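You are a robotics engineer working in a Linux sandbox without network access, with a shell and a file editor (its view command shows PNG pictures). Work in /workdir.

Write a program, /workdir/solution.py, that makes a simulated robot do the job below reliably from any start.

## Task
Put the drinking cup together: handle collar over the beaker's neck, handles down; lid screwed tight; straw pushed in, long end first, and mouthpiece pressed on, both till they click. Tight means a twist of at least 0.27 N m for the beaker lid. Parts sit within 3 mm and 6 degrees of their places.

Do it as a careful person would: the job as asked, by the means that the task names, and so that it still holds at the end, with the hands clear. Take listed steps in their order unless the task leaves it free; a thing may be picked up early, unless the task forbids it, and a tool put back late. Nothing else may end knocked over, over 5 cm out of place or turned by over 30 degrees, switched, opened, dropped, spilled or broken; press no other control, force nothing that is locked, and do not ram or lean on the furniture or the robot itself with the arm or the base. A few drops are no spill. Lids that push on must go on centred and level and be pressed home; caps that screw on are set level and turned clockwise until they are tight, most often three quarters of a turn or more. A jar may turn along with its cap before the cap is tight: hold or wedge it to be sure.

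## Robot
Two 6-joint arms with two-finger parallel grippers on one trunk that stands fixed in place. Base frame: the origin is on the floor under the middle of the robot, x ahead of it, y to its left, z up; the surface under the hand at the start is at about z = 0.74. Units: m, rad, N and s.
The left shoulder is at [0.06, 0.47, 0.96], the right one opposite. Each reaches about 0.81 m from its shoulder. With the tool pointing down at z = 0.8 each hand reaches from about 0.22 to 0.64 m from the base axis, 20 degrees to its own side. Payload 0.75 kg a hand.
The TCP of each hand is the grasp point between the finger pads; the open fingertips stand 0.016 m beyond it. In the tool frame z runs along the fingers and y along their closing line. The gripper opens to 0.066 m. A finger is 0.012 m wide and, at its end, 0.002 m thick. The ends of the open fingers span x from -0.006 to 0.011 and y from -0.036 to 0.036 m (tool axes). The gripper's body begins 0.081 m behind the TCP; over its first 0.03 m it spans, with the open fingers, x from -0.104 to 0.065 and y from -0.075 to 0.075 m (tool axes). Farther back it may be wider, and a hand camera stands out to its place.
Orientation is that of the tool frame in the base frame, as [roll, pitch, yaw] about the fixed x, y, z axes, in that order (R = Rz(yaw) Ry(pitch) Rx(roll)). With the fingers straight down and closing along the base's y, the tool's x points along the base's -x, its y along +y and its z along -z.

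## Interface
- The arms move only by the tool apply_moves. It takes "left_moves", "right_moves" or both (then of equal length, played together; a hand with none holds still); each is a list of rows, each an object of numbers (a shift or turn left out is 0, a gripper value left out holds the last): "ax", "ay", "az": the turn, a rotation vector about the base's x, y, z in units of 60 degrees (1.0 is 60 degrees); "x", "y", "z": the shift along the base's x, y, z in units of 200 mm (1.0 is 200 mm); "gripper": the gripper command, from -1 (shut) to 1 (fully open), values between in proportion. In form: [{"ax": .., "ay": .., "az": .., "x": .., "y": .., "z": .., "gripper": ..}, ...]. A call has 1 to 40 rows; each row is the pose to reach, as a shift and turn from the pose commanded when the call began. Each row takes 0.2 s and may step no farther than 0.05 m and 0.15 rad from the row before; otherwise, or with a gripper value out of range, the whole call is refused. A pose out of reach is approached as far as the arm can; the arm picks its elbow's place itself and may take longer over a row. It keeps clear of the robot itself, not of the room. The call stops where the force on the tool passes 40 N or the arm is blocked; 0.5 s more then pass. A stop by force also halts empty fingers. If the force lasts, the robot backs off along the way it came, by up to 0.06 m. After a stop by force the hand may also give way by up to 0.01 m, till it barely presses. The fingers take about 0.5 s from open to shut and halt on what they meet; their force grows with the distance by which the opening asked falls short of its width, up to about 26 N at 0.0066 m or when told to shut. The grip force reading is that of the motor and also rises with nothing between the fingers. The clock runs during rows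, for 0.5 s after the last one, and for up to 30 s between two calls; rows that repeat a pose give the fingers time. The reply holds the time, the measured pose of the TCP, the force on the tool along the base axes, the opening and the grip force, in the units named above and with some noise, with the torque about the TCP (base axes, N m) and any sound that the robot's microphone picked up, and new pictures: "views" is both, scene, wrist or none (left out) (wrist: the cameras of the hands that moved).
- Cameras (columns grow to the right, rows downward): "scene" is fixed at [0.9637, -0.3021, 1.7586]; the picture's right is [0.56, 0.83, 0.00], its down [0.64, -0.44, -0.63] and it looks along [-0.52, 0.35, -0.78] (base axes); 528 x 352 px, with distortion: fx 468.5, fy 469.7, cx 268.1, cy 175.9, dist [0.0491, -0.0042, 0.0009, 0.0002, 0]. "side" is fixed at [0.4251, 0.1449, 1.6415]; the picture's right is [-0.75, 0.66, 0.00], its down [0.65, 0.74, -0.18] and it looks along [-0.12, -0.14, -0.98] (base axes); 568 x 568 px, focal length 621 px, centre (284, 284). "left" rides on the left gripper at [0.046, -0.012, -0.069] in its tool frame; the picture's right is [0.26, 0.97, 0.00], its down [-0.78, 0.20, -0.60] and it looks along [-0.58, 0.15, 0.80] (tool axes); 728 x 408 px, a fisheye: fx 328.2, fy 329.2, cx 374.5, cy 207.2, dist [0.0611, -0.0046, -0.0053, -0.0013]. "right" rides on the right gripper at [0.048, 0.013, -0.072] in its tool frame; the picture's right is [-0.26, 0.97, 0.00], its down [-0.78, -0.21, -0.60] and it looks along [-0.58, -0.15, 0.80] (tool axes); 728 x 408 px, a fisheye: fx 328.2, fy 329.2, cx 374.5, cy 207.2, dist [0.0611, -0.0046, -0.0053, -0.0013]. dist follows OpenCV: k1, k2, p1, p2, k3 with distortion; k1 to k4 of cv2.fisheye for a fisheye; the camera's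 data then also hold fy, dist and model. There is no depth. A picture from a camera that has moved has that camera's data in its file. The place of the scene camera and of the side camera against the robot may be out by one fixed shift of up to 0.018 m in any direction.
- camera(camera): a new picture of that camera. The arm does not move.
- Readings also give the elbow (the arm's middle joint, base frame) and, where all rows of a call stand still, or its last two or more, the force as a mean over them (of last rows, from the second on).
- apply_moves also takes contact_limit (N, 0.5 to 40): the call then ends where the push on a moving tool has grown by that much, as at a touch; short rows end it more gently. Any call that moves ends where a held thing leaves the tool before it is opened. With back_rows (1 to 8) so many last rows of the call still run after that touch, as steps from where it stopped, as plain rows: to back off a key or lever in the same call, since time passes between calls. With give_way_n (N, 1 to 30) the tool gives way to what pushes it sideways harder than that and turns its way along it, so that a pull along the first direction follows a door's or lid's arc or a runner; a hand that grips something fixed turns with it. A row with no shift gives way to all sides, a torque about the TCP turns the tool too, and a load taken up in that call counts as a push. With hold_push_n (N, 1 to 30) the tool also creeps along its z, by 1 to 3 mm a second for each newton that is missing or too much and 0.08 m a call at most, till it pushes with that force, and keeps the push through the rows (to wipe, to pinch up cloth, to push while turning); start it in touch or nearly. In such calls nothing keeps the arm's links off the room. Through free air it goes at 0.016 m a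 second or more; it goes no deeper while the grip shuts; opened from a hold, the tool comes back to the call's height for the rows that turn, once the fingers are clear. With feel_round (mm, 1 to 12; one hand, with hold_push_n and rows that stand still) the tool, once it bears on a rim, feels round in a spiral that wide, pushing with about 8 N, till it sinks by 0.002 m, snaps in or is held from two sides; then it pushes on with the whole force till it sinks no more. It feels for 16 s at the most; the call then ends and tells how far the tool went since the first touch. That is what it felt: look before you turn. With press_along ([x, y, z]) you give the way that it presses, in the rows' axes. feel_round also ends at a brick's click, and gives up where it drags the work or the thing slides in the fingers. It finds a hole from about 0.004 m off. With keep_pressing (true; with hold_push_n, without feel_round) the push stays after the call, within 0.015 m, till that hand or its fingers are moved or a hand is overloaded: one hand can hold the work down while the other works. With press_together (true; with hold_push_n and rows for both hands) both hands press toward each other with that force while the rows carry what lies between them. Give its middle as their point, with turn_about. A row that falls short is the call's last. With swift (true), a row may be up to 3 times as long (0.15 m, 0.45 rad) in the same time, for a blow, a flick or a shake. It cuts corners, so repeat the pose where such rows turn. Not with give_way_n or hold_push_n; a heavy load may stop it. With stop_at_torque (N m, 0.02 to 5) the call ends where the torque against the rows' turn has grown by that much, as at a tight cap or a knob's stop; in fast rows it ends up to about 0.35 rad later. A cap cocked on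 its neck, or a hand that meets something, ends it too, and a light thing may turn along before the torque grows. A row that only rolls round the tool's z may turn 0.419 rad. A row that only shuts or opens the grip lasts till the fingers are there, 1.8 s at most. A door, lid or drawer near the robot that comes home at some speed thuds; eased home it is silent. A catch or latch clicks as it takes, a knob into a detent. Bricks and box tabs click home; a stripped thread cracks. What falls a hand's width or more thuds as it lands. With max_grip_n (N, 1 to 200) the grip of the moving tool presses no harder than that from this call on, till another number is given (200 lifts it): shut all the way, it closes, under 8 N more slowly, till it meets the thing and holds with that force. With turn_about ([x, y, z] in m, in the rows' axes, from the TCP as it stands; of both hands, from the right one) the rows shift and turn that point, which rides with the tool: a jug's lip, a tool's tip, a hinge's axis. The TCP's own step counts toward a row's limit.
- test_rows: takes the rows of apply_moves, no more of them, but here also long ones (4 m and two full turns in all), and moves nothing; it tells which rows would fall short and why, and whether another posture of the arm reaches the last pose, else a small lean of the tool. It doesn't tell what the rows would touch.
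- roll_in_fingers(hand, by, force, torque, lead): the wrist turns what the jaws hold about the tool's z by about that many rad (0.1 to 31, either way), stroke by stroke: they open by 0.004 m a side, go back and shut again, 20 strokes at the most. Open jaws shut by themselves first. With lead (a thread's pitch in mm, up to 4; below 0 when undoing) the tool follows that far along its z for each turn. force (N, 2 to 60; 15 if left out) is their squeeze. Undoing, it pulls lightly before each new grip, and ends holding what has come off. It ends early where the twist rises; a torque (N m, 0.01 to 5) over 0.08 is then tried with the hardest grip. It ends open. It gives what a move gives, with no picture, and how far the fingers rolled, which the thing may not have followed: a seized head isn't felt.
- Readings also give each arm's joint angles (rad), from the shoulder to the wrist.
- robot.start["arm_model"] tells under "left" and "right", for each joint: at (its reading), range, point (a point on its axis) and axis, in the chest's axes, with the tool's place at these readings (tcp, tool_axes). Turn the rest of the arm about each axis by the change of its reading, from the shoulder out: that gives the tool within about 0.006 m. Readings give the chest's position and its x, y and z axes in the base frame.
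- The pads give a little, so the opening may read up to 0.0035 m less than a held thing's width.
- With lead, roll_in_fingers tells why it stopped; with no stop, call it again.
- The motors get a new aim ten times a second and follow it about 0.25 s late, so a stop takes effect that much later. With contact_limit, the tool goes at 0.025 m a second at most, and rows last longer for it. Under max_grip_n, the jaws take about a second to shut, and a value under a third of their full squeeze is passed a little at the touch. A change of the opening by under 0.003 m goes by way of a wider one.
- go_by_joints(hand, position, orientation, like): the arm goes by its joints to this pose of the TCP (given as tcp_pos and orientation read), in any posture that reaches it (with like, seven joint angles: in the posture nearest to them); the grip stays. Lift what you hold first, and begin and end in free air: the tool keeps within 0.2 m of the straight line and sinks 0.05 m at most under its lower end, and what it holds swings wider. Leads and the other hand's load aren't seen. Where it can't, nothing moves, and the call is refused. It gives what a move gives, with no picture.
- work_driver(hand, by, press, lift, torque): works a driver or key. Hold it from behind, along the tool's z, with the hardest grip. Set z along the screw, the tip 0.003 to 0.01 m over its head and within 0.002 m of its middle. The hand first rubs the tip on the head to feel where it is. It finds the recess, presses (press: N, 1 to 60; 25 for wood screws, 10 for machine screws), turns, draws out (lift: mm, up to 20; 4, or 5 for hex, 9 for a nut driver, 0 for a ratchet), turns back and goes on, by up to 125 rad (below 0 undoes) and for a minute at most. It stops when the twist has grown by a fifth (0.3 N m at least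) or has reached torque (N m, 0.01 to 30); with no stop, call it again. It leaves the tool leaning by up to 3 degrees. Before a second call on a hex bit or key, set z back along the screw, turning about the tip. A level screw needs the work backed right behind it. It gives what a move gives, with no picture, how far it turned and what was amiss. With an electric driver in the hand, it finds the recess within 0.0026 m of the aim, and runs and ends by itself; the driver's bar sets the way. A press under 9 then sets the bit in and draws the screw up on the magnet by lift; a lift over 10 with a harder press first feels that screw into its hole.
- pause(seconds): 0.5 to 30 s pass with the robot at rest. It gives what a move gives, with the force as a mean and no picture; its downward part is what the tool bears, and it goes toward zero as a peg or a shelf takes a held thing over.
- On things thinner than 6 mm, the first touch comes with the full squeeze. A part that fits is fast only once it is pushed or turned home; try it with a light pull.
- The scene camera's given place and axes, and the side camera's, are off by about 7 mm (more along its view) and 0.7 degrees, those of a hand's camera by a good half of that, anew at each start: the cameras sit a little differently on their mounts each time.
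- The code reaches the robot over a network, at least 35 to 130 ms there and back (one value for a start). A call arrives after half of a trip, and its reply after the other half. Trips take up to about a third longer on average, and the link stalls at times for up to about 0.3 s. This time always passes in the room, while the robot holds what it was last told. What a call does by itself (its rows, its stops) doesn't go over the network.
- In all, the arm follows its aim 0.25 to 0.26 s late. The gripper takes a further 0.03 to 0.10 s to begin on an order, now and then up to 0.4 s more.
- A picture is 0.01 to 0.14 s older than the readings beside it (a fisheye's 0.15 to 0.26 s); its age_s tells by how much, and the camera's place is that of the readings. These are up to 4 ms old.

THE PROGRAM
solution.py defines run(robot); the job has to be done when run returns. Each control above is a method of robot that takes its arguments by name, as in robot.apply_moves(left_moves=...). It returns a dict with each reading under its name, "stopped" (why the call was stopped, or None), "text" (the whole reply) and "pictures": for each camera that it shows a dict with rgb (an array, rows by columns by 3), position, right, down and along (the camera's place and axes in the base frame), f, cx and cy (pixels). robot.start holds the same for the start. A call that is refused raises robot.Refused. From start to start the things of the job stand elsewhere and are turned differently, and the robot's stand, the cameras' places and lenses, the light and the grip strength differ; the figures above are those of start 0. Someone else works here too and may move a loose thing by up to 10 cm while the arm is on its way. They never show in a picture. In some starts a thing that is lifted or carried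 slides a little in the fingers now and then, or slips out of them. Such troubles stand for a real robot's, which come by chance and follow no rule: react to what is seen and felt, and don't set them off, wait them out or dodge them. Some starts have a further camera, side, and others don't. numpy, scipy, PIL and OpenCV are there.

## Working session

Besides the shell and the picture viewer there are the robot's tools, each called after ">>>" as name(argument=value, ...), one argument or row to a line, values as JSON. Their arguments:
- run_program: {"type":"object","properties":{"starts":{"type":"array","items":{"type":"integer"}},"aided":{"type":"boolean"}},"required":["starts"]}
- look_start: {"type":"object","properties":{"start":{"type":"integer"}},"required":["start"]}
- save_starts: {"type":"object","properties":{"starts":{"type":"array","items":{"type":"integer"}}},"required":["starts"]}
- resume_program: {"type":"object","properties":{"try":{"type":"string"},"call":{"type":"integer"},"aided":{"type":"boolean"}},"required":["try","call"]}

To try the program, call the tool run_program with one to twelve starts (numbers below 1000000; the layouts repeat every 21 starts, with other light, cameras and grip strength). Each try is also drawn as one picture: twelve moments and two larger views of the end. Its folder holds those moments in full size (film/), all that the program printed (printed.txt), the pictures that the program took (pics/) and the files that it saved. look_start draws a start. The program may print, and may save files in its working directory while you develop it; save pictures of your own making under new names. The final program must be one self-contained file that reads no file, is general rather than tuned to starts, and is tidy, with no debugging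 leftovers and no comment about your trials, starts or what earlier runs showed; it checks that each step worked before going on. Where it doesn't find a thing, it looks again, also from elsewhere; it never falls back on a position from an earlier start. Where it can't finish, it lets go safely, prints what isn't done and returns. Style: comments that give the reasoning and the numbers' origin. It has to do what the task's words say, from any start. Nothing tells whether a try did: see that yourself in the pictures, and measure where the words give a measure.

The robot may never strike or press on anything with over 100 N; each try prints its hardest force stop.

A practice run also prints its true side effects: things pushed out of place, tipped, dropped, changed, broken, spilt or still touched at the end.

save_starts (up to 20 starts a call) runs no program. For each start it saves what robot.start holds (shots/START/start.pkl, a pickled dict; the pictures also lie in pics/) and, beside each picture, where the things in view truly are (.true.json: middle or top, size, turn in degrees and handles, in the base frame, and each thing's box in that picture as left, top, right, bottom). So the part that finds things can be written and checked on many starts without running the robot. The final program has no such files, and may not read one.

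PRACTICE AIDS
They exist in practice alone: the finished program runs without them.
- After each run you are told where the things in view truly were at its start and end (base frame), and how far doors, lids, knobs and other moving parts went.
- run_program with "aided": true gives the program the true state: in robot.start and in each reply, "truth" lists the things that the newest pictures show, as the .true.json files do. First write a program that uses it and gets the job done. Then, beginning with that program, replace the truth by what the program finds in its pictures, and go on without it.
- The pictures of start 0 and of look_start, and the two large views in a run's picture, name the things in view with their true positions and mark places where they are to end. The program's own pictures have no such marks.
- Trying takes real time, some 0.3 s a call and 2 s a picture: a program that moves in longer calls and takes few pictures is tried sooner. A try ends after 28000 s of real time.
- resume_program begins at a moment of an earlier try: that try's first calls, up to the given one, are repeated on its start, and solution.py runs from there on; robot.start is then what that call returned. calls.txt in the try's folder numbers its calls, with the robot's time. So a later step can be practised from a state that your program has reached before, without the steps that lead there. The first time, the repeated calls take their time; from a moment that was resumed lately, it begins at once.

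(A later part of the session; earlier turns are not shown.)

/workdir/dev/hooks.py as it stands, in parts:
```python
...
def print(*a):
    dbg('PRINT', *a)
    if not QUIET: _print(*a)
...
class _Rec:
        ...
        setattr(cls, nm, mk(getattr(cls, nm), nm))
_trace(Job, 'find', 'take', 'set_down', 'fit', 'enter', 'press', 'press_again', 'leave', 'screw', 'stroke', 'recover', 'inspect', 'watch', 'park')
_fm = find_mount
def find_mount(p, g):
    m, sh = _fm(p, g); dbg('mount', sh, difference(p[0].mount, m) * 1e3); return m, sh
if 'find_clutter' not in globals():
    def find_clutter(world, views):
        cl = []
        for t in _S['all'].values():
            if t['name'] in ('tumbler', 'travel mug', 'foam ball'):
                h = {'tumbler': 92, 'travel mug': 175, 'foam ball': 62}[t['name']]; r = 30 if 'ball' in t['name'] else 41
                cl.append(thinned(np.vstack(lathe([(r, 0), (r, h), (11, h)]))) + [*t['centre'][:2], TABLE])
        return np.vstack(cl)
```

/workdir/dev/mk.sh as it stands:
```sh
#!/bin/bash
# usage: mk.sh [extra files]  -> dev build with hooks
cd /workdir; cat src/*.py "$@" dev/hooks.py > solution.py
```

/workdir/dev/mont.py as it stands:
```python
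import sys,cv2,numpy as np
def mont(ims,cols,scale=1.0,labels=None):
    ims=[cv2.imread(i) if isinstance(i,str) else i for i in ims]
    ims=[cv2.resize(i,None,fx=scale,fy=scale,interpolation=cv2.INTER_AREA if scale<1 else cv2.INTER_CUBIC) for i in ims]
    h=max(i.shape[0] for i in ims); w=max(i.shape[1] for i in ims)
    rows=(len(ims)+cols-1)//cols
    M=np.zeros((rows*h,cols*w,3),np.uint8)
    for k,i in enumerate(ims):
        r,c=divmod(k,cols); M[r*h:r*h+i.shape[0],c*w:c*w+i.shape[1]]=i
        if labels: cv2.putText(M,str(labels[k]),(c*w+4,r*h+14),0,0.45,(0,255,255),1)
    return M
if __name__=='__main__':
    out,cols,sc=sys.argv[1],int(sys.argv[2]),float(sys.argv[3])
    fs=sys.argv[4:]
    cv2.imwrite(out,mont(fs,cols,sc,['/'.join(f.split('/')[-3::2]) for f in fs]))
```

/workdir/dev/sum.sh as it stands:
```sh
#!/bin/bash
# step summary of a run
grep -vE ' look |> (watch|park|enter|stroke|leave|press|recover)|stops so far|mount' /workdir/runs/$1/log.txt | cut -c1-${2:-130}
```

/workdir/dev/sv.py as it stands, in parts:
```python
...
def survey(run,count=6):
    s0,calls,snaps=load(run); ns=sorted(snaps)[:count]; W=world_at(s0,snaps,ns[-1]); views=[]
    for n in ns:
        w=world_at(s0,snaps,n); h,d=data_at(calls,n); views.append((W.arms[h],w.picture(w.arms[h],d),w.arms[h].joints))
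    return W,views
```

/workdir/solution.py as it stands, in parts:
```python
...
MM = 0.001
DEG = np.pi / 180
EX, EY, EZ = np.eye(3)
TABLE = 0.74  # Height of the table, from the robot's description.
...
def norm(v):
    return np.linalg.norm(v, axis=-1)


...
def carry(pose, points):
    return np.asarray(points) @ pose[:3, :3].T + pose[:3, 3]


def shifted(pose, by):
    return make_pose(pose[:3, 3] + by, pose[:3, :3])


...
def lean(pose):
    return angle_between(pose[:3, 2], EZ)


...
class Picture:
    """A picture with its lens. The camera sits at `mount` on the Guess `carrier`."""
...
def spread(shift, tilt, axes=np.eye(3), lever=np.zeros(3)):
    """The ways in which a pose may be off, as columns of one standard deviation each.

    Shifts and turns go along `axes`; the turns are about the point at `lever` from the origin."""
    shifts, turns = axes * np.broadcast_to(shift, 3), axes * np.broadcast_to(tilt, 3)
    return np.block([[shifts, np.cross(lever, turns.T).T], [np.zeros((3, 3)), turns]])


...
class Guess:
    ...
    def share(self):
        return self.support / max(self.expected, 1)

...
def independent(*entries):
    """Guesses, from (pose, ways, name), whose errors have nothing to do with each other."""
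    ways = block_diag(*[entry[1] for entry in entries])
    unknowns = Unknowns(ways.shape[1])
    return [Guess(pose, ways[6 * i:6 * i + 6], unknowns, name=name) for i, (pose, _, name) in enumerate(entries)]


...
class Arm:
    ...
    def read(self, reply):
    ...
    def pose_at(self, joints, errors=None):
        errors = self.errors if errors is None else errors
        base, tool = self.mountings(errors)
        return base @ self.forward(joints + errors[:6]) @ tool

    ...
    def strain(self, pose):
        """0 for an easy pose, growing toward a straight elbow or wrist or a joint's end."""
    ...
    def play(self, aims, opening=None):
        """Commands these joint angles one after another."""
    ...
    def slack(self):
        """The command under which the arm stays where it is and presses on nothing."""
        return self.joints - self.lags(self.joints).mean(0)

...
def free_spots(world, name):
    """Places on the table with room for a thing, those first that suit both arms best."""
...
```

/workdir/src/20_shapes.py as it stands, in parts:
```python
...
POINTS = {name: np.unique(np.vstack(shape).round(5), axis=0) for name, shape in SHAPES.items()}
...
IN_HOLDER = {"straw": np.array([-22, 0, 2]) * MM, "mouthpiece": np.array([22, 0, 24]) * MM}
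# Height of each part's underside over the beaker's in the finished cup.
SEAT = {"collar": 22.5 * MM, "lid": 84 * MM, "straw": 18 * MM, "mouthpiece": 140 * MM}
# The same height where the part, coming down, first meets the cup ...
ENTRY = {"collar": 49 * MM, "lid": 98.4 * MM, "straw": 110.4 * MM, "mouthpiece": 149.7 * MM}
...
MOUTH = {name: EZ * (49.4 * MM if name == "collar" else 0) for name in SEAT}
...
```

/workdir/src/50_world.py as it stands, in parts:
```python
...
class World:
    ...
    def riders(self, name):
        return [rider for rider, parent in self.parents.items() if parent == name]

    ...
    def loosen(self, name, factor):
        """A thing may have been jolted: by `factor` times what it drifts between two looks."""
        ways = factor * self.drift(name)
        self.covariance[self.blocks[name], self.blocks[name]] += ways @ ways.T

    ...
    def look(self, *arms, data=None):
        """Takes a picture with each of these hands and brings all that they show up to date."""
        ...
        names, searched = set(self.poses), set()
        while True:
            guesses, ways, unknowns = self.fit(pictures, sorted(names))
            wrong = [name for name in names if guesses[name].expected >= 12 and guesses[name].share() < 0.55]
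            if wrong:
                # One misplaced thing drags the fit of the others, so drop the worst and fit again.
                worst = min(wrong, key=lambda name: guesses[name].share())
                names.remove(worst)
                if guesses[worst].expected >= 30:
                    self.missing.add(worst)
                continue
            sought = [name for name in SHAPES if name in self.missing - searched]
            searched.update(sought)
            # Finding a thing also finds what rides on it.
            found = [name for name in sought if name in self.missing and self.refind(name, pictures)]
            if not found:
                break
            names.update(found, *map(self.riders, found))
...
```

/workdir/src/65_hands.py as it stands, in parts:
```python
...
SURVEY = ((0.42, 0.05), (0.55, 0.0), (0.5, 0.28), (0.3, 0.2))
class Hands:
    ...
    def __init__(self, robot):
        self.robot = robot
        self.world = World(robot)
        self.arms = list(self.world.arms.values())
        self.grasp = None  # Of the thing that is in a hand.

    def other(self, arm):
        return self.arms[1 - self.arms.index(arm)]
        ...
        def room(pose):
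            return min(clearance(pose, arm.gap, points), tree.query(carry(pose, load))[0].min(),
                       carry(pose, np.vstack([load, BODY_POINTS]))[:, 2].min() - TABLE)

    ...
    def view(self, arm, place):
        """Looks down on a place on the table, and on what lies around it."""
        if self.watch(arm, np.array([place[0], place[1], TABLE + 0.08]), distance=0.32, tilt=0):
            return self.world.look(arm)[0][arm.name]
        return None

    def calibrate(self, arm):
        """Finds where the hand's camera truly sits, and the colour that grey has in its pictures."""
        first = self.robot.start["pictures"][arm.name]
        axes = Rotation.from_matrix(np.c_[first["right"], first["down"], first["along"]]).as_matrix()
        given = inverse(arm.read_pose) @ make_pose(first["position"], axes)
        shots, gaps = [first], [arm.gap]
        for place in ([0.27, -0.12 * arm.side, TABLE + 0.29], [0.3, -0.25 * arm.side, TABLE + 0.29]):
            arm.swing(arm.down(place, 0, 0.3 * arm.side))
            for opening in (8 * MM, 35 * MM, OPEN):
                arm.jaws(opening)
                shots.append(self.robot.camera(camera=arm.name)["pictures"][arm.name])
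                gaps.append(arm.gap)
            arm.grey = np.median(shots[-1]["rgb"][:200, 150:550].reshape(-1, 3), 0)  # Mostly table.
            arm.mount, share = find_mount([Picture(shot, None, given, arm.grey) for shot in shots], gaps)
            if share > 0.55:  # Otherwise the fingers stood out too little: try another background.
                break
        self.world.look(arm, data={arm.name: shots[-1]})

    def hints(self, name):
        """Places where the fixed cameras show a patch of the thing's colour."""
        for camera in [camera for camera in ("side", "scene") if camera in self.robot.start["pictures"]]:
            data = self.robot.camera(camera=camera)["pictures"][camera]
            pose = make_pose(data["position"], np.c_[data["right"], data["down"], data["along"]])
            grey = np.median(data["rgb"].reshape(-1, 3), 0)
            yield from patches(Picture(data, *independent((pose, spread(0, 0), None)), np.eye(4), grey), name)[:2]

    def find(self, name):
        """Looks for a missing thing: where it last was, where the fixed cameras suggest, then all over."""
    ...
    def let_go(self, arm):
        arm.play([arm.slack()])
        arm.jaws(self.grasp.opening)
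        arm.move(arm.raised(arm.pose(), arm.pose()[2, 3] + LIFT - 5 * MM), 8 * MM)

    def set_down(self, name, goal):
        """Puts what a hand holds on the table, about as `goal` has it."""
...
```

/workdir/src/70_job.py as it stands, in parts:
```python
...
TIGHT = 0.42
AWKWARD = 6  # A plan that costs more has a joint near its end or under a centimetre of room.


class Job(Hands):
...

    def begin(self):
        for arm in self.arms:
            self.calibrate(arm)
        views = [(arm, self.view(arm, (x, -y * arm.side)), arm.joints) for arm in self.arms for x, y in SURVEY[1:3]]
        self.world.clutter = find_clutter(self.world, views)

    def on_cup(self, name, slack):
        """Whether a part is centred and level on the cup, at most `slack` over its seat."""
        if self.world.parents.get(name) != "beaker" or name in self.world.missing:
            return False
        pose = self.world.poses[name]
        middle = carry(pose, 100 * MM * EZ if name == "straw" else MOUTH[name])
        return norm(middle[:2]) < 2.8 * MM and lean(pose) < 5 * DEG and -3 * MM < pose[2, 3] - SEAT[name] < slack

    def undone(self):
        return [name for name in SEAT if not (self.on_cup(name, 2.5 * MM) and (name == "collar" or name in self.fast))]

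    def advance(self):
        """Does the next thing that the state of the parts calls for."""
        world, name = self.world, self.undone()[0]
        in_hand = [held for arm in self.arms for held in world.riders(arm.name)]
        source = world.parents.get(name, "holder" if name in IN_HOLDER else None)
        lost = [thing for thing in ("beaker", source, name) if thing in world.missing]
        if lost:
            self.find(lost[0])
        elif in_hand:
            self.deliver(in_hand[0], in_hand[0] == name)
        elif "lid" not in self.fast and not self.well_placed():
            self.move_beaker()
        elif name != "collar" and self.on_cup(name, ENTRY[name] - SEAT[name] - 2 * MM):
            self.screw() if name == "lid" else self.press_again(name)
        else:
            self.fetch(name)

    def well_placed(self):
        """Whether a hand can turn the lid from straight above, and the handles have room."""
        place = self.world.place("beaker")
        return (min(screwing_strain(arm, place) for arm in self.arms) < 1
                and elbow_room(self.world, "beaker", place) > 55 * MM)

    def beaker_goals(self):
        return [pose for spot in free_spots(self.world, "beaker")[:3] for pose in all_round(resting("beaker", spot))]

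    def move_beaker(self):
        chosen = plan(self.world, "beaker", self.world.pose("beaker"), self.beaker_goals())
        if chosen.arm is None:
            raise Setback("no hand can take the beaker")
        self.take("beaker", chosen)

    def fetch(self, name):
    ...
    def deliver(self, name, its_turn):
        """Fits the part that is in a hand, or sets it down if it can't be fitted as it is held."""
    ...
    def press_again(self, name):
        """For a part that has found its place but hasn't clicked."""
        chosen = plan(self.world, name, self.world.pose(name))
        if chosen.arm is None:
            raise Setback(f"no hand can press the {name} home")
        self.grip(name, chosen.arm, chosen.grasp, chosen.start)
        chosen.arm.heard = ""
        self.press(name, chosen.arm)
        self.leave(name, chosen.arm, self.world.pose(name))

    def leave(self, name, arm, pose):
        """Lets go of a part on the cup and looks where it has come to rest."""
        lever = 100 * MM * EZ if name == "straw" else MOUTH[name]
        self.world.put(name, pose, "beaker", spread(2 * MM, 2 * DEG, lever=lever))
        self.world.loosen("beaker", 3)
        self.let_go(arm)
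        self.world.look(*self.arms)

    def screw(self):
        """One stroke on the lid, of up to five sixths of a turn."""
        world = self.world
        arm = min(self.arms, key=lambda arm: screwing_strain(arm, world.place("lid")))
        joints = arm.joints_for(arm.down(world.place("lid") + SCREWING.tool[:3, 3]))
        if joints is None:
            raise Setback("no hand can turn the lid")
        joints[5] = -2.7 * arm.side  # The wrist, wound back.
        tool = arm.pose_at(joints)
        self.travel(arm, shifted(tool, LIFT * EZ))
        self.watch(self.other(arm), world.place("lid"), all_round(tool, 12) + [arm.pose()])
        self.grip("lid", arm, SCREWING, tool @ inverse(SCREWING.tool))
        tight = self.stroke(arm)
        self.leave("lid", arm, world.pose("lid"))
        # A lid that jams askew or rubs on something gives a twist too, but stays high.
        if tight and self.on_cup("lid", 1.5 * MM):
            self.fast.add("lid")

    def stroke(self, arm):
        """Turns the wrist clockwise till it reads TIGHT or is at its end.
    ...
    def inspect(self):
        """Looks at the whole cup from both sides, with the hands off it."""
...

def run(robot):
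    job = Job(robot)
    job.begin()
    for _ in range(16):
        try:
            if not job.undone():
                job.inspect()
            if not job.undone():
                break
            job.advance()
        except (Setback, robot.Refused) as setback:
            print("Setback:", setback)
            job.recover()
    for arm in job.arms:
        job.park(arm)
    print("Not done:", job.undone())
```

View /tmp/a.png

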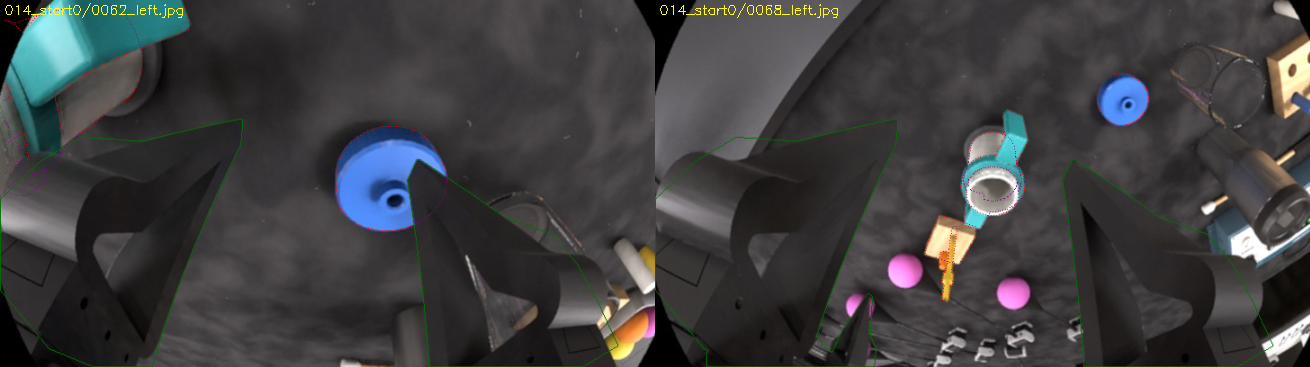

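```bash
cd /workdir && python3 - <<'E'
import re
def sub(f,a,b,cnt=1):
    s=open(f).read(); assert a in s,(f,a); open(f,'w').write(s.replace(a,b,cnt))
sub('src/20_shapes.py','"mouthpiece": 140 * MM','"mouthpiece": 138.4 * MM')
sub('src/50_world.py','''                if guesses[worst].expected >= 30:
''','''                vouched_for = any(guesses[rider].support >= 30 and guesses[rider].share() > 0.55
                                  for rider in self.riders(worst))
                if guesses[worst].expected >= 30 and not vouched_for:
''')
sub('src/65_hands.py','''            arm.mount, share = find_mount([Picture(shot, None, given, arm.grey) for shot in shots], gaps)
''','''            arm.mount, share = find_mount([Picture(shot, None, given, arm.grey) for shot in shots], gaps)
''')
sub('src/65_hands.py','''    def hints(self, name):''','''    def survey(self):
        """Looks over the table with both hands, for the parts and for what stands about."""
        views = [(self.view(arm, (x, -y * arm.side)), arm, arm.joints) for arm in self.arms for x, y in SURVEY[1:3]]
        views = [view for view in views if view[0]]
        for picture, arm, joints in views:  # By now the arms' errors are known better.
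            picture.carrier, = independent((arm.pose_at(joints), spread(0, 0), None))
        self.world.clutter = find_clutter(self.world, [view[0] for view in views])
        self.surveyed = True

    def hints(self, name):''')
sub('src/65_hands.py','''        self.grasp = None  # Of the thing that is in a hand.
''','''        self.grasp = None  # Of the thing that is in a hand.
        self.surveyed = False
''')
sub('src/65_hands.py','''        self.let_go(arm)
        world.look(arm)
''','''        self.let_go(arm)
        world.look(arm)

    def put_aside(self, name):
        """Sets a thing down just as it is held, on a free spot that the hand reaches."""
        world, arm = self.world, self.world.arms[self.world.parents[name]]
        pose = world.pose(name)
        drop = carry(pose, POINTS[name])[:, 2].min() - TABLE
        shifts = [np.r_[spot - pose[:2, 3], -drop] for spot in free_spots(world, name)[:30]]
        self.set_down(name, shifted(pose, min(shifts, key=lambda shift: arm.strain(shifted(arm.pose(), shift)))))
''')
s=open('src/70_job.py').read()
a=s.index('    def begin(self):'); b=s.index('    def well_placed(self):')
s=s[:a]+'''    def on_cup(self, name, slack):
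        """Whether a part is centred and level on the cup, at most `slack` over its seat."""
        if self.world.parents.get(name) != "beaker" or name in self.world.missing:
            return False
        pose = self.world.poses[name]
        middle = carry(pose, 100 * MM * EZ if name == "straw" else MOUTH[name])
        # A catch or a tight thread places a part more exactly than the pictures can measure it.
        doubt = 2.5 if name in self.fast else 1
        return (norm(middle[:2]) < doubt * 2.8 * MM and lean(pose) < doubt * 5 * DEG
                and -7 * MM < pose[2, 3] - SEAT[name] < doubt * slack)

    def undone(self):
        return [name for name in SEAT if not (self.on_cup(name, 2.5 * MM) and (name == "collar" or name in self.fast))]

    def in_hand(self):
        return [name for arm in self.arms for name in self.world.riders(arm.name)]

    def advance(self):
        """Does the next thing that the state of the parts calls for."""
        world, name = self.world, self.undone()[0]
        blind = [arm for arm in self.arms if arm.mount is None]
        source = world.parents.get(name, "holder" if name in IN_HOLDER else None)
        lost = [thing for thing in ("beaker", source, name) if thing in world.missing]
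        if blind:
            self.calibrate(blind[0])
        elif not self.surveyed:
            self.survey()
        elif lost:
            self.find(lost[0])
        elif self.in_hand():
            self.deliver(self.in_hand()[0], self.in_hand()[0] == name)
        elif world.parents.get("lid") != "beaker" and not self.well_placed():
            self.move_beaker()
        elif name != "collar" and self.on_cup(name, ENTRY[name] - SEAT[name] - 2 * MM):
            self.screw() if name == "lid" else self.press_again(name)
        else:
            self.fetch(name)
        if not self.undone():
            self.inspect()

'''+s[b:]
a=s.index('def run(robot):')
s=s[:a].rstrip()+'''

    def attempt(self, step, *arguments):
        """Runs a step and tells whether it went through."""
        try:
            step(*arguments)
        except (Setback, self.robot.Refused) as setback:
            print("Setback:", setback)
            return False
        return True


def run(robot):
    job, setbacks = Job(robot), 0
    for _ in range(MOST_STEPS):
        if not job.undone() or setbacks == MOST_SETBACKS:
            break
        if not job.attempt(job.advance):
            setbacks += 1
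            job.attempt(job.recover)
    for name in job.in_hand():
        job.attempt(job.put_aside, name)
    for arm in job.arms:
        job.attempt(job.park, arm)
    for name in job.undone():
        print(f"Not done: the {name} isn't fitted.")
'''
s=s.replace('''AWKWARD = 6  # A plan that costs more has a joint near its end or under a centimetre of room.
''','''AWKWARD = 6  # A plan that costs more has a joint near its end or under a centimetre of room.
MOST_STEPS, MOST_SETBACKS = 60, 16  # With nothing amiss, the job takes about 15 steps.
''')
s=s.replace('''        tight = self.stroke(arm)
        self.leave("lid", arm, world.pose("lid"))
        # A lid that jams askew or rubs on something gives a twist too, but stays high.
        if tight and self.on_cup("lid", 1.5 * MM):
            self.fast.add("lid")
''','''        if self.stroke(arm):
            world.loosen("lid", 15)
            world.loosen("beaker", 3)
            world.look(*self.arms)
            # A lid that jams askew gives a twist too, but stays high: then it is backed off again.
            if self.on_cup("lid", 2.5 * MM):
                self.fast.add("lid")
            else:
                arm.play([arm.slack(), np.r_[arm.slack()[:5], joints[5]]])
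        self.leave("lid", arm, world.pose("lid"))
''')
open('src/70_job.py','w').write(s)
h=open('dev/hooks.py').read(); h=h[:h.index("if 'find_clutter' not in globals()")]
h+='''MOST_STEPS, MOST_SETBACKS = 30, 7
'''
h=h.replace("'watch', 'park')","'watch', 'park', 'put_aside')")
open('dev/hooks.py','w').write(h)
E
dev/mk.sh; python3 -c "import ast;ast.parse(open('/workdir/solution.py').read())"; dev/sum.sh 014_start1 | tail -22
```

```text
[158 164s] < stroke False 0.07
[163 168s] < leave [-0.2 0. 85.9] 0.28 lid[392. -26.] y140 t0 z86 bea[392. -26.] y152 t0 z0
[163 168s] > screw
[197 211s] < stroke True 0.48
[202 215s] < leave [-0.4 0.3 84.6] 0.89 lid[392. -26.] y-101 t0 z84 bea[392. -26.] y150 t0 z0
[202 215s] > take straw right c0.4 p10 w8
[215 230s] < take gap 6.50 lean 0.60
[215 230s] > fit straw right 
[241 253s] < enter True str[392. -26.] y-111 t0 z101
[243 259s]   TEXT apply_moves heard: snap
[244 260s] < press heard: snap
[249 264s] < leave [0.8 0.3 17.4] 0.47 str[391. -27.] y-111 t0 z18 bea[391. -27.] y150 t0 z0
[249 264s] > take mouthpiece right c0.2 p10 w15
[262 279s] < take gap 13.30 lean 0.59
[262 279s] > fit mouthpiece right 
[296 309s] < enter True mou[391. -28.] y-178 t1 z141
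[300 313s]   TEXT apply_moves heard: snap
[301 314s] < press heard: snap
[306 318s] < leave [0.5 -0.5 137.8] 0.19 mou[391. -27.] y-178 t0 z138 bea[391. -27.] y150 t0 z0
[306 318s] > inspect
[312 326s] < inspect col[0.6 0.4 22.7]0.2 lid[0.1 0.3 83.7]0.3 str[0.3 0.4 18.4]0.2 mou[0.2 -0. 138.6]0.4
[314 330s] PRINT Not done: []
```

```bash
cd /workdir && cat > dev/ed.py <<'E'
import glob
def sub(f,a,b,cnt=1):
    f,=glob.glob(f'/workdir/src/{f}*.py') if f[0].isdigit() else [f]
    s=open(f).read(); assert a in s,(f,a); open(f,'w').write(s.replace(a,b,cnt))
def between(f,a,b,new):
    f,=glob.glob(f'/workdir/src/{f}*.py') if f[0].isdigit() else [f]
    s=open(f).read(); i=s.index(a); j=s.index(b,i+1) if b else len(s); open(f,'w').write(s[:i]+new+s[j:])
E
python3 - <<'E'
exec(open('/workdir/dev/ed.py').read())
sub('70','''        self.leave(name, chosen.arm, self.world.pose(name))

    def leave''','''        self.leave(name, chosen.arm, self.world.pose(name))
        if self.on_cup(name, 1 * MM):  # It was home already, and its click went unheard.
            self.fast.add(name)

    def leave''')
E
dev/mk.sh
```

```text
(no output)
```

>>> run_program(
  starts=[4,5,7,13,15,19],
  aided=true,
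)

```text
start 4: the program ran to its end; ended at 387 s after 368 calls; force stops 0; side effects: dc mouth is still touched; picture: runs/015_start4/film.png
truly, at the start (base frame, m): drinking beaker middle [0.424, 0.068, 0.789], turned 36.0 degrees; handle collar middle [0.579, 0.093, 0.771], turned -94.0 degrees; beaker lid middle [0.388, 0.232, 0.753], turned 62.0 degrees; valve straw middle [0.48, -0.082, 0.808], turned -91.0 degrees; mouthpiece middle [0.479, -0.126, 0.778], turned -91.0 degrees; straw holder middle [0.48, -0.104, 0.756], turned -91.0 degrees; foam ball middle [0.476, -0.201, 0.772], turned -87.0 degrees; second target rod middle [0.552, -0.196, 0.774], turned to -0.0 degrees (shut 0.0, open 8.0); foam ball middle [0.641, -0.087, 0.772], turned -83.0 degrees; lid middle [0.58, 0.33, 0.9], turned -60.0 degrees; tumbler middle [0.445, 0.33, 0.786], turned -90.0 degrees; foam ball middle [0.508, -0.392, 0.773], turned -75.0 degrees; first target rod middle [0.701, -0.08, 0.774], turned to -0.0 degrees (shut 0.0, open 8.0); travel mug middle [0.58, 0.33, 0.816], turned -60.0 degrees; fifth target rod middle [0.567, -0.377, 0.774], turned to 0.0 degrees (shut 0.0, open 8.0)
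truly, at the end (base frame, m): drinking beaker middle [0.42, 0.069, 0.789], turned 30.0 degrees; handle collar middle [0.419, 0.069, 0.793], turned -88.0 degrees; beaker lid middle [0.42, 0.069, 0.837], turned 156.0 degrees; valve straw middle [0.42, 0.069, 0.824], turned -80.0 degrees; mouthpiece middle [0.301, -0.299, 1.015], turned -10.0 degrees; tumbler middle [0.445, 0.33, 0.786], turned -90.0 degrees; lid middle [0.58, 0.33, 0.9], turned -60.0 degrees; foam ball middle [0.476, -0.201, 0.772], turned -87.0 degrees; foam ball middle [0.508, -0.392, 0.773], turned -75.0 degrees; wooden peg middle [0.43, 0.5, 0.77], turned -90.0 degrees; travel mug middle [0.58, 0.33, 0.816], turned -60.0 degrees; second target rod middle [0.552, -0.196, 0.774], turned to -0.0 degrees (shut 0.0, open 8.0); fifth target rod middle [0.567, -0.377, 0.774], turned to 0.0 degrees (shut 0.0, open 8.0); straw holder middle [0.478, -0.106, 0.756], turned -91.0 degrees; wooden peg middle [0.43, 0.57, 0.77], turned -90.0 degrees; wooden peg middle [0.564, 0.482, 0.776], turned -90.0 degrees
truly, parts that move: second target rod turns from 0 (shut) to 8 (open) degrees: -0 at the start, -0 to -0 on the way, -0 at the end; first target rod turns from 0 (shut) to 8 (open) degrees: -0 at the start, -0 to -0 on the way, -0 at the end; fifth target rod turns from 0 (shut) to 8 (open) degrees: 0 at the start, 0 to 0 on the way, 0 at the end; seventh target button slides from 0 (shut) to 3 (open) mm: -0 at the start, -0 to -0 on the way, -0 at the end; sixth target button slides from 0 (shut) to 3 (open) mm: -0 at the start, -0 to -0 on the way, -0 at the end; fourth target rod turns from 0 (shut) to 8 (open) degrees: 0 at the start, 0 to 0 on the way, 0 at the end; second servo bracket turns from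 -1 (shut) to 90 (open) degrees: -1.2 at the start, -1.2 to -1.2 on the way, -1.2 at the end

start 5: the program ran to its end; ended at 318 s after 292 calls; force stops 0; side effects: none; picture: runs/015_start5/film.png
truly, at the start (base frame, m): drinking beaker middle [0.352, -0.076, 0.789], turned 76.0 degrees; handle collar middle [0.6, 0.026, 0.771], turned -148.0 degrees; beaker lid middle [0.429, 0.132, 0.753], turned -67.0 degrees; valve straw middle [0.484, -0.127, 0.808], turned -83.0 degrees; mouthpiece middle [0.489, -0.171, 0.778], turned -83.0 degrees; foam ball middle [0.476, -0.301, 0.772], turned -87.0 degrees; second target rod middle [0.552, -0.296, 0.774], turned to -0.0 degrees (shut 0.0, open 8.0); straw holder middle [0.487, -0.149, 0.756], turned -83.0 degrees; foam ball middle [0.641, -0.187, 0.772], turned -83.0 degrees; foam ball middle [0.508, -0.492, 0.773], turned -75.0 degrees; fifth target rod middle [0.567, -0.477, 0.774], turned to 0.0 degrees (shut 0.0, open 8.0); tumbler middle [0.445, 0.23, 0.786], turned -90.0 degrees; first target rod middle [0.701, -0.18, 0.774], turned to -0.0 degrees (shut 0.0, open 8.0); lid middle [0.58, 0.23, 0.9], turned -60.0 degrees; travel mug middle [0.58, 0.23, 0.816], turned -60.0 degrees; fifth servo bracket middle [0.735, -0.434, 0.779], turned to -1.4 degrees (shut -1.0, open 90.0)
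truly, at the end (base frame, m): drinking beaker middle [0.349, -0.077, 0.789], turned 68.0 degrees; handle collar middle [0.349, -0.078, 0.793], turned 142.0 degrees; beaker lid middle [0.349, -0.077, 0.837], turned -7.0 degrees; valve straw middle [0.349, -0.077, 0.824], turned 2.0 degrees; mouthpiece middle [0.349, -0.077, 0.893], turned -61.0 degrees; tumbler middle [0.445, 0.23, 0.786], turned -90.0 degrees; wooden peg middle [0.43, 0.4, 0.77], turned -90.0 degrees; foam ball middle [0.476, -0.301, 0.772], turned -87.0 degrees; lid middle [0.58, 0.23, 0.9], turned -60.0 degrees; wooden peg middle [0.43, 0.47, 0.77], turned -90.0 degrees; second target rod middle [0.552, -0.296, 0.774], turned to -0.0 degrees (shut 0.0, open 8.0); travel mug middle [0.58, 0.23, 0.816], turned -60.0 degrees; straw holder middle [0.486, -0.15, 0.756], turned -84.0 degrees; wooden peg middle [0.564, 0.382, 0.776], turned -90.0 degrees; foam ball middle [0.508, -0.492, 0.773], turned -75.0 degrees; peg board middle [0.54, 0.43, 0.753], turned -90.0 degrees
truly, parts that move: second target rod turns from 0 (shut) to 8 (open) degrees: -0 at the start, -0 to -0 on the way, -0 at the end; fifth target rod turns from 0 (shut) to 8 (open) degrees: 0 at the start, 0 to 0 on the way, 0 at the end; first target rod turns from 0 (shut) to 8 (open) degrees: -0 at the start, -0 to -0 on the way, -0 at the end; fifth servo bracket turns from -1 (shut) to 90 (open) degrees: -1.4 at the start, -1.4 to -1.4 on the way, -1.4 at the end; second servo bracket turns from -1 (shut) to 90 (open) degrees: -1.2 at the start, -1.2 to -1.2 on the way, -1.2 at the end

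start 7: the program ran to its end; ended at 294 s after 273 calls; force stops 0; side effects: none; picture: runs/015_start7/film.png
truly, at the start (base frame, m): drinking beaker middle [0.428, 0.056, 0.789], turned 4.0 degrees; handle collar middle [0.587, 0.193, 0.771], turned -38.0 degrees; beaker lid middle [0.445, 0.17, 0.753], turned 11.0 degrees; valve straw middle [0.308, 0.017, 0.808], turned -69.0 degrees; mouthpiece middle [0.324, -0.024, 0.778], turned -69.0 degrees; straw holder middle [0.316, -0.003, 0.756], turned -69.0 degrees; lid middle [0.58, 0.33, 0.9], turned -60.0 degrees; tumbler middle [0.445, 0.33, 0.786], turned -90.0 degrees; foam ball middle [0.476, -0.201, 0.772], turned -87.0 degrees; travel mug middle [0.58, 0.33, 0.816], turned -60.0 degrees; second target rod middle [0.552, -0.196, 0.774], turned to -0.0 degrees (shut 0.0, open 8.0)
truly, at the end (base frame, m): drinking beaker middle [0.428, 0.056, 0.789], turned 4.0 degrees; handle collar middle [0.694, 0.123, 0.806], turned -19.0 degrees; beaker lid middle [0.445, 0.17, 0.753], turned 11.0 degrees; valve straw middle [0.308, 0.017, 0.808], turned -69.0 degrees; mouthpiece middle [0.324, -0.024, 0.778], turned -69.0 degrees; tumbler middle [0.445, 0.33, 0.786], turned -90.0 degrees; lid middle [0.58, 0.33, 0.9], turned -60.0 degrees; foam ball middle [0.476, -0.201, 0.772], turned -87.0 degrees; foam ball middle [0.508, -0.392, 0.773], turned -75.0 degrees; wooden peg middle [0.43, 0.5, 0.77], turned -90.0 degrees; travel mug middle [0.58, 0.33, 0.816], turned -60.0 degrees; second target rod middle [0.552, -0.196, 0.774], turned to -0.0 degrees (shut 0.0, open 8.0); fifth target rod middle [0.567, -0.377, 0.774], turned to 0.0 degrees (shut 0.0, open 8.0); wooden peg middle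 [0.43, 0.57, 0.77], turned -90.0 degrees; straw holder middle [0.316, -0.003, 0.756], turned -69.0 degrees; wooden peg middle [0.564, 0.482, 0.776], turned -90.0 degrees
truly, parts that move: second target rod turns from 0 (shut) to 8 (open) degrees: -0 at the start, -0 to -0 on the way, -0 at the end; first target rod turns from 0 (shut) to 8 (open) degrees: -0 at the start, -0 to -0 on the way, -0 at the end; fifth target rod turns from 0 (shut) to 8 (open) degrees: 0 at the start, 0 to 0 on the way, 0 at the end; fourth target rod turns from 0 (shut) to 8 (open) degrees: 0 at the start, 0 to 0 on the way, 0 at the end; sixth target button slides from 0 (shut) to 3 (open) mm: -0 at the start, -0 to -0 on the way, -0 at the end; speed dial turns from -40 (shut) to 40 (open) degrees: 40 at the start, 40 to 40 on the way, 40 at the end; seventh target button slides from 0 (shut) to 3 (open) mm: -0 at the start, -0 to -0 on the way, -0 at the end; fifth target button slides from 0 (shut) to 3 (open) mm: -0 at the start, -0 to -0 on the way, -0 at the end

start 13: the program ran to its end; ended at 344 s after 329 calls; force stops 0; side effects: none; picture: runs/015_start13/film.png
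truly, at the start (base frame, m): drinking beaker middle [0.352, -0.084, 0.789], turned -4.0 degrees; handle collar middle [0.581, 0.191, 0.771], turned -9.0 degrees; beaker lid middle [0.456, 0.213, 0.753], turned 20.0 degrees; valve straw middle [0.474, 0.054, 0.808], turned -53.0 degrees; mouthpiece middle [0.501, 0.018, 0.778], turned -53.0 degrees; foam ball middle [0.476, -0.101, 0.772], turned -87.0 degrees; straw holder middle [0.488, 0.036, 0.756], turned -53.0 degrees; second target rod middle [0.552, -0.096, 0.774], turned to -0.0 degrees (shut 0.0, open 8.0); foam ball middle [0.508, -0.292, 0.773], turned -75.0 degrees; tumbler middle [0.445, 0.43, 0.786], turned -90.0 degrees; lid middle [0.58, 0.43, 0.9], turned -60.0 degrees; fifth target rod middle [0.567, -0.277, 0.774], turned to 0.0 degrees (shut 0.0, open 8.0); foam ball middle [0.641, 0.013, 0.772], turned -83.0 degrees; travel mug middle [0.58, 0.43, 0.816], turned -60.0 degrees
truly, at the end (base frame, m): drinking beaker middle [0.349, -0.086, 0.789], turned -10.0 degrees; handle collar middle [0.351, -0.086, 0.793], turned -63.0 degrees; beaker lid middle [0.349, -0.086, 0.837], turned 114.0 degrees; valve straw middle [0.349, -0.086, 0.824], turned -57.0 degrees; mouthpiece middle [0.349, -0.086, 0.893], turned -53.0 degrees; tumbler middle [0.445, 0.43, 0.786], turned -90.0 degrees; foam ball middle [0.508, -0.292, 0.773], turned -75.0 degrees; lid middle [0.58, 0.43, 0.9], turned -60.0 degrees; foam ball middle [0.465, -0.488, 0.77], turned -53.0 degrees; fifth target rod middle [0.567, -0.277, 0.774], turned to 0.0 degrees (shut 0.0, open 8.0); foam ball middle [0.476, -0.101, 0.772], turned -87.0 degrees; fourth target rod middle [0.547, -0.427, 0.772], turned to 0.0 degrees (shut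 0.0, open 8.0); travel mug middle [0.58, 0.43, 0.816], turned -60.0 degrees; foam ball middle [0.47, -0.577, 0.783], turned -57.0 degrees; second target rod middle [0.552, -0.096, 0.774], turned to -0.0 degrees (shut 0.0, open 8.0); sixth target rod middle [0.547, -0.526, 0.783], turned to 0.0 degrees (shut 0.0, open 8.0)
truly, parts that move: second target rod turns from 0 (shut) to 8 (open) degrees: -0 at the start, -0 to -0 on the way, -0 at the end; fifth target rod turns from 0 (shut) to 8 (open) degrees: 0 at the start, 0 to 0 on the way, 0 at the end; first target rod turns from 0 (shut) to 8 (open) degrees: -0 at the start, -0 to -0 on the way, -0 at the end; fourth target rod turns from 0 (shut) to 8 (open) degrees: 0 at the start, 0 to 0 on the way, 0 at the end; sixth target rod turns from 0 (shut) to 8 (open) degrees: 0 at the start, 0 to 0 on the way, 0 at the end; fifth servo bracket turns from -1 (shut) to 90 (open) degrees: -1.4 at the start, -1.4 to -1.4 on the way, -1.4 at the end; second servo bracket turns from -1 (shut) to 90 (open) degrees: -1.2 at the start, -1.2 to -1.2 on the way, -1.2 at the end; first servo bracket turns from -2 (shut) to 90 (open) degrees: -1.6 at the start, -1.6 to -1.6 on the way, -1.6 at the end

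start 15: the program ran to its end; ended at 62 s after 64 calls; force stops 0; side effects: dc handles is still touched; picture: runs/015_start15/film.png
truly, at the start (base frame, m): drinking beaker middle [0.353, 0.016, 0.789], turned -173.0 degrees; handle collar middle [0.604, 0.085, 0.771], turned 19.0 degrees; beaker lid middle [0.448, 0.173, 0.753], turned -8.0 degrees; valve straw middle [0.469, -0.068, 0.808], turned -81.0 degrees; mouthpiece middle [0.476, -0.112, 0.778], turned -81.0 degrees; foam ball middle [0.476, -0.201, 0.772], turned -87.0 degrees; straw holder middle [0.472, -0.09, 0.756], turned -81.0 degrees; tumbler middle [0.445, 0.33, 0.786], turned -90.0 degrees; second target rod middle [0.552, -0.196, 0.774], turned to -0.0 degrees (shut 0.0, open 8.0); lid middle [0.58, 0.33, 0.9], turned -60.0 degrees
truly, at the end (base frame, m): drinking beaker middle [0.353, 0.016, 0.789], turned -173.0 degrees; handle collar middle [0.321, 0.286, 0.962], turned -35.0 degrees; beaker lid middle [0.448, 0.173, 0.753], turned -8.0 degrees; valve straw middle [0.469, -0.068, 0.808], turned -81.0 degrees; mouthpiece middle [0.476, -0.112, 0.778], turned -81.0 degrees; tumbler middle [0.445, 0.33, 0.786], turned -90.0 degrees; lid middle [0.58, 0.33, 0.9], turned -60.0 degrees; foam ball middle [0.476, -0.201, 0.772], turned -87.0 degrees; foam ball middle [0.508, -0.392, 0.773], turned -75.0 degrees; wooden peg middle [0.43, 0.5, 0.77], turned -90.0 degrees; travel mug middle [0.58, 0.33, 0.816], turned -60.0 degrees; second target rod middle [0.552, -0.196, 0.774], turned to -0.0 degrees (shut 0.0, open 8.0); fifth target rod middle [0.567, -0.377, 0.774], turned to 0.0 degrees (shut 0.0, open 8.0); straw holder middle [0.472, -0.09, 0.756],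 turned -81.0 degrees; wooden peg middle [0.43, 0.57, 0.77], turned -90.0 degrees; foam ball middle [0.465, -0.588, 0.77], turned -53.0 degrees
truly, parts that move: second target rod turns from 0 (shut) to 8 (open) degrees: -0 at the start, -0 to -0 on the way, -0 at the end; first target rod turns from 0 (shut) to 8 (open) degrees: -0 at the start, -0 to -0 on the way, -0 at the end; fifth target rod turns from 0 (shut) to 8 (open) degrees: 0 at the start, 0 to 0 on the way, 0 at the end; first servo bracket turns from -2 (shut) to 90 (open) degrees: -1.6 at the start, -1.6 to -1.6 on the way, -1.6 at the end; fourth target rod turns from 0 (shut) to 8 (open) degrees: 0 at the start, 0 to 0 on the way, 0 at the end; sixth target rod turns from 0 (shut) to 8 (open) degrees: 0 at the start, 0 to 0 on the way, 0 at the end; fifth servo bracket turns from -1 (shut) to 90 (open) degrees: -1.4 at the start, -1.4 to -1.4 on the way, -1.4 at the end

start 19: the program ran to its end; ended at 363 s after 338 calls; force stops 0; side effects: none; picture: runs/015_start19/film.png
truly, at the start (base frame, m): drinking beaker middle [0.36, -0.006, 0.789], turned -98.0 degrees; handle collar middle [0.508, 0.073, 0.771], turned -150.0 degrees; beaker lid middle [0.452, 0.187, 0.753], turned -77.0 degrees; valve straw middle [0.336, -0.096, 0.808], turned -65.0 degrees; mouthpiece middle [0.355, -0.136, 0.778], turned -65.0 degrees; straw holder middle [0.345, -0.116, 0.756], turned -65.0 degrees; foam ball middle [0.526, -0.251, 0.772], turned -87.0 degrees; tumbler middle [0.495, 0.28, 0.786], turned -90.0 degrees; lid middle [0.63, 0.28, 0.9], turned -60.0 degrees; second target rod middle [0.602, -0.246, 0.774], turned to -0.0 degrees (shut 0.0, open 8.0); travel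 mug middle [0.63, 0.28, 0.816], turned -60.0 degrees
truly, at the end (base frame, m): drinking beaker middle [0.36, 0.001, 0.789], turned -116.0 degrees; handle collar middle [0.36, 0.001, 0.793], turned 104.0 degrees; beaker lid middle [0.36, 0.001, 0.837], turned -14.0 degrees; valve straw middle [0.36, 0.001, 0.824], turned -63.0 degrees; mouthpiece middle [0.356, -0.136, 0.778], turned -75.0 degrees; tumbler middle [0.495, 0.28, 0.786], turned -90.0 degrees; straw holder middle [0.346, -0.116, 0.756], turned -64.0 degrees; wooden peg middle [0.48, 0.45, 0.77], turned -90.0 degrees; foam ball middle [0.526, -0.251, 0.772], turned -87.0 degrees; lid middle [0.63, 0.28, 0.9], turned -60.0 degrees; wooden peg middle [0.48, 0.52, 0.77], turned -90.0 degrees; foam ball middle [0.558, -0.442, 0.773], turned -75.0 degrees; travel mug middle [0.63, 0.28, 0.816], turned -60.0 degrees; second target rod middle [0.602, -0.246, 0.774], turned to -0.0 degrees (shut 0.0, open 8.0); fifth target rod middle [0.617, -0.427, 0.774], turned to 0.0 degrees (shut 0.0, open 8.0)
truly, parts that move: second target rod turns from 0 (shut) to 8 (open) degrees: -0 at the start, -0 to -0 on the way, -0 at the end; first target rod turns from 0 (shut) to 8 (open) degrees: -0 at the start, -0 to -0 on the way, -0 at the end; fifth target rod turns from 0 (shut) to 8 (open) degrees: 0 at the start, 0 to 0 on the way, 0 at the end; fourth target rod turns from 0 (shut) to 8 (open) degrees: 0 at the start, 0 to 0 on the way, 0 at the end
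```

```bash
cd /workdir; dev/sum.sh 015_start4 | tail -22; echo; dev/sum.sh 015_start7 | head -24; echo; tail -n +11 runs/015_start15/log.txt | cut -c1-170 | head -24; echo; dev/sum.sh 015_start19 | tail -30
```

```text
[199 222s] > fit straw right 
[226 249s] PRINT Setback: something is in the way of the right hand
[228 251s] > fit straw right 
[270 288s] < enter True str[419. 70.] y-80 t2 z98
[272 295s]   TEXT apply_moves heard: snap
[273 296s] < press heard: snap
[278 300s] < leave [0.2 -0. 18.4] 0.26 str[420. 69.] y-80 t0 z18 bea[420. 69.] y30 t0 z0
[278 300s] > take mouthpiece right c1.0 p30 w15
[292 318s] PRINT Setback: the mouthpiece isn't in the fingers as it was
[295 322s] > find mouthpiece
[312 337s] PRINT Setback: the mouthpiece is nowhere to be seen
[314 339s] > find mouthpiece
[328 350s] PRINT Setback: the mouthpiece is nowhere to be seen
[330 352s] > find mouthpiece
[344 363s] PRINT Setback: the mouthpiece is nowhere to be seen
[346 365s] > find mouthpiece
[360 376s] PRINT Setback: the mouthpiece is nowhere to be seen
[362 378s] > put_aside mouthpiece
[362 378s] > set_down mouthpiece 
[365 383s]   TEXT apply_moves right hand out of reach, approached as far as the arm can: row 7 (row 7: the arm would meet the robo
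[365 383s] PRINT Setback: the right hand fell short: out of reach
[368 387s] PRINT Not done: the mouthpiece isn't fitted.

[22 21s] > take collar left c2.2 p15 w22
[27 27s] PRINT Setback: the left hand can't reach that far
[30 30s] > take collar left c1.5 p30 w22
[45 44s] < take gap 21.40 lean 0.57
[45 44s] > fit collar left 
[47 47s]   TEXT go_by_joints stopped (left hand): the held thing left the tool; the commanded pose is now the measured one
[47 47s] PRINT Setback: the left hand fell short: stopped (left hand): the held thing left the tool; the commanded pose is now the
[50 49s] > find collar
[91 90s] PRINT Setback: the collar is nowhere to be seen
[93 92s] > find collar
[136 139s] PRINT Setback: the collar is nowhere to be seen
[138 141s] > find collar
[181 192s] PRINT Setback: the collar is nowhere to be seen
[183 194s] > find collar
[226 242s] PRINT Setback: the collar is nowhere to be seen
[228 245s] > find collar
[269 289s] PRINT Setback: the collar is nowhere to be seen
[273 294s] PRINT Not done: the collar isn't fitted.
[273 294s] PRINT Not done: the lid isn't fitted.
[273 294s] PRINT Not done: the straw isn't fitted.
[273 294s] PRINT Not done: the mouthpiece isn't fitted.

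[20 20s] > watch right 
[22 22s] look r bea 56/56[-5 0 0] 0.1s
[22 22s] > take collar left c1.8 p45 w22
[25 26s] look l col 282/285[-3 -1 0] lid 40/41[-3 0 0] 0.1s
[27 27s] look l col 230/242[-3 -1 0] lid 45/49[-2 -1 0] 0.1s
[32 32s] look l col 226/234[-2 -1 0] lid 26/31[-2 -1 0] 0.1s
[36 36s] look l col 147/147[-3 0 -1]t1/1 lid 37/38[-3 0 0] 0.1s
[36 36s] < take gap 20.90 lean 0.63
[36 36s] > fit collar left 
[38 40s] REFUSED go_by_joints it found no way there; nothing moved
[38 40s] PRINT Setback: the left hand can't go there: it found no way there; nothing moved
[38 40s] > recover
[40 41s] > fit collar left 
[41 41s] REFUSED go_by_joints it found no way there; nothing moved
[41 41s] PRINT Setback: the left hand can't go there: it found no way there; nothing moved
[41 41s] > recover
[43 43s] > fit collar left 
[44 43s] REFUSED go_by_joints it found no way there; nothing moved
[44 43s] PRINT Setback: the left hand can't go there: it found no way there; nothing moved
[44 43s] > recover
[46 45s] > fit collar left 
[47 45s] REFUSED go_by_joints it found no way there; nothing moved
[47 45s] PRINT Setback: the left hand can't go there: it found no way there; nothing moved
[47 45s] > recover

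[176 176s] > screw
[212 219s] < stroke True 0.42
[219 225s] < leave [0.3 0.1 84.2] 0.61 lid[360. 1.] y-14 t0 z84 bea[360. 1.] y-116 t0 z0
[219 225s] > take straw right c0.6 p20 w8
[224 232s] PRINT Setback: the straw isn't where it was
[226 234s] > find straw
[228 236s] > take straw right c0.6 p20 w8
[239 249s] < take gap 6.70 lean 1.78
[239 249s] > fit straw right 
[271 276s] < enter True str[360. 2.] y-64 t1 z98
[273 283s]   TEXT apply_moves heard: snap
[274 284s] < press heard: snap
[279 288s] < leave [0.2 -1.8 18.7] 0.16 str[360. 1.] y-64 t0 z18 bea[360. 1.] y-116 t0 z0
[279 288s] > find straw
[282 293s] > take mouthpiece right c1.1 p10 w15
[288 301s] PRINT Setback: the mouthpiece isn't where it was
[291 305s] > find mouthpiece
[295 308s] PRINT Setback: no hand can take the mouthpiece as it lies
[297 313s] > find mouthpiece
[299 314s] > take mouthpiece right c4.5 p20 w15
[302 318s] PRINT Setback: the mouthpiece isn't where it was
[305 322s] > find mouthpiece
[309 326s] > take mouthpiece right c1.5 p20 w15
[312 330s] PRINT Setback: the mouthpiece isn't where it was
[315 334s] > find mouthpiece
[323 341s] > take mouthpiece right c1.2 p10 w15
[327 347s] PRINT Setback: the mouthpiece isn't where it was
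[330 351s] > find mouthpiece
[334 354s] PRINT Setback: no hand can take the mouthpiece as it lies
[338 363s] PRINT Not done: the mouthpiece isn't fitted.
```

```bash
cd /workdir && grep -E '^\[(28[0-9]|29[0-2]) .* look' runs/015_start4/log.txt | cut -c1-200; grep -E '^\[(224|228|279|28[0-9]|29[0-9]) .* look' runs/015_start19/log.txt | cut -c1-200; python3 dev/mont.py /tmp/a.png 2 0.9 runs/015_start4/ov/02{89,92}_right.jpg runs/015_start19/ov/02{24,88}_right.jpg runs/015_start7/ov/005[2-7]_left.jpg; ls runs/015_start7/ov | tr '\n' ' ' | cut -c1-400
```

```text
[283 308s] look r hol 77/77[0 1 -4] mou 66/87[0 2 0] 0.2s
[285 310s] look r hol 103/103[0 2 -4] mou 85/100[0 2 1] 0.2s
[288 313s] look r hol 121/121[0 2 -4] mou 95/115[0 3 0] 0.1s
[292 318s] look r hol 106/106[0 2 -4] MISSING {'mouthpiece'} 1.0s
[224 232s] look r bea 46/46[5 3 0] col 110/145[5 3 1] lid 38/39[5 3 0] hol 34/43[7 3 -4] MISSING {'straw'} 0.8s
[228 236s] look r bea 20/20[4 3 0] col 71/81[5 3 1] lid 26/28[4 3 0] hol 72/72[6 2 -4] str 55/64[5 2 0] mou 19/31[5 2 0] 0.6s
[279 288s] look lr bea 30/38[6 3 0] col 164/181[7 2 1] lid 162/193[6 2 1] hol 30/30[7 1 -4] mou 9/9[6 1 -4]t0/4 MISSING {'mouthpiece', 'straw'} 1.4s
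[282 293s] look l bea 16/19[6 3 0] col 81/84[6 2 1] lid 56/59[6 2 1] hol 40/40[7 2 -4] str 25/31[6 2 0]t0/1 mou 10/12[10 -15 -24] 1.0s
[286 299s] look r bea 57/64[7 3 0] col 28/34[7 2 1] hol 158/158[7 2 -4] mou 23/32[18 3 -25]t6/0 0.5s
[288 301s] look r bea 54/64[4 3 0] col 27/30[3 3 1] hol 159/170[5 3 -4] MISSING {'mouthpiece'} 0.8s
[293 306s] look r col 41/41[3 3 1] lid 5/5[4 3 1] hol 58/58[5 3 -4] MISSING {'mouthpiece'} 0.4s
[295 308s] look l bea 9/15[5 2 0] col 90/93[5 2 1] lid 97/101[5 2 0] hol 47/51[5 1 -4] str 33/44[5 1 -1] mou 5/7[13 -28 -31]t0/90 0.5s
[299 314s] look r col 48/48[4 1 1] hol 53/53[5 1 -4] mou 10/18[17 9 -24] 0.5s
0007_left.jpg 0014_right.jpg 0016_left.jpg 0018_left.jpg 0020_right.jpg 0022_right.jpg 0025_left.jpg 0027_left.jpg 0032_left.jpg 0034_left.jpg 0039_left.jpg 0045_left.jpg 0052_left.jpg 0054_right.jpg 0057_left.jpg 0059_right.jpg 0062_left.jpg 0064_right.jpg 0067_left.jpg 0070_right.jpg 0072_right.jpg 0075_left.jpg 0077_left.jpg 0079_right.jpg 0081_left.jpg 0083_right.jpg 0085_left.jpg 0087_right.j[ WARN:0@0.027] global loadsave.cpp:275 findDecoder imread_('runs/015_start4/ov/0289_right.jpg'): can't open/read file: check file path/integrity
Traceback (most recent call last):
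  File "/workdir/dev/mont.py", line 15, in <module>
    cv2.imwrite(out,mont(fs,cols,sc,['/'.join(f.split('/')[-3::2]) for f in fs]))
                    ~~~~^^^^^^^^^^^^^^^^^^^^^^^^^^^^^^^^^^^^^^^^^^^^^^^^^^^^^^^^
  File "/workdir/dev/mont.py", line 4, in mont
    ims=[cv2.resize(i,None,fx=scale,fy=scale,interpolation=cv2.INTER_AREA if scale<1 else cv2.INTER_CUBIC) for i in ims]
         ~~~~~~~~~~^^^^^^^^^^^^^^^^^^^^^^^^^^^^^^^^^^^^^^^^^^^^^^^^^^^^^^^^^^^^^^^^^^^^^^^^^^^^^^^^^^^^^^^
cv2.error: OpenCV(4.12.0) /io/opencv/modules/imgproc/src/resize.cpp:4208: error: (-215:Assertion failed) !ssize.empty() in function 'resize'
```

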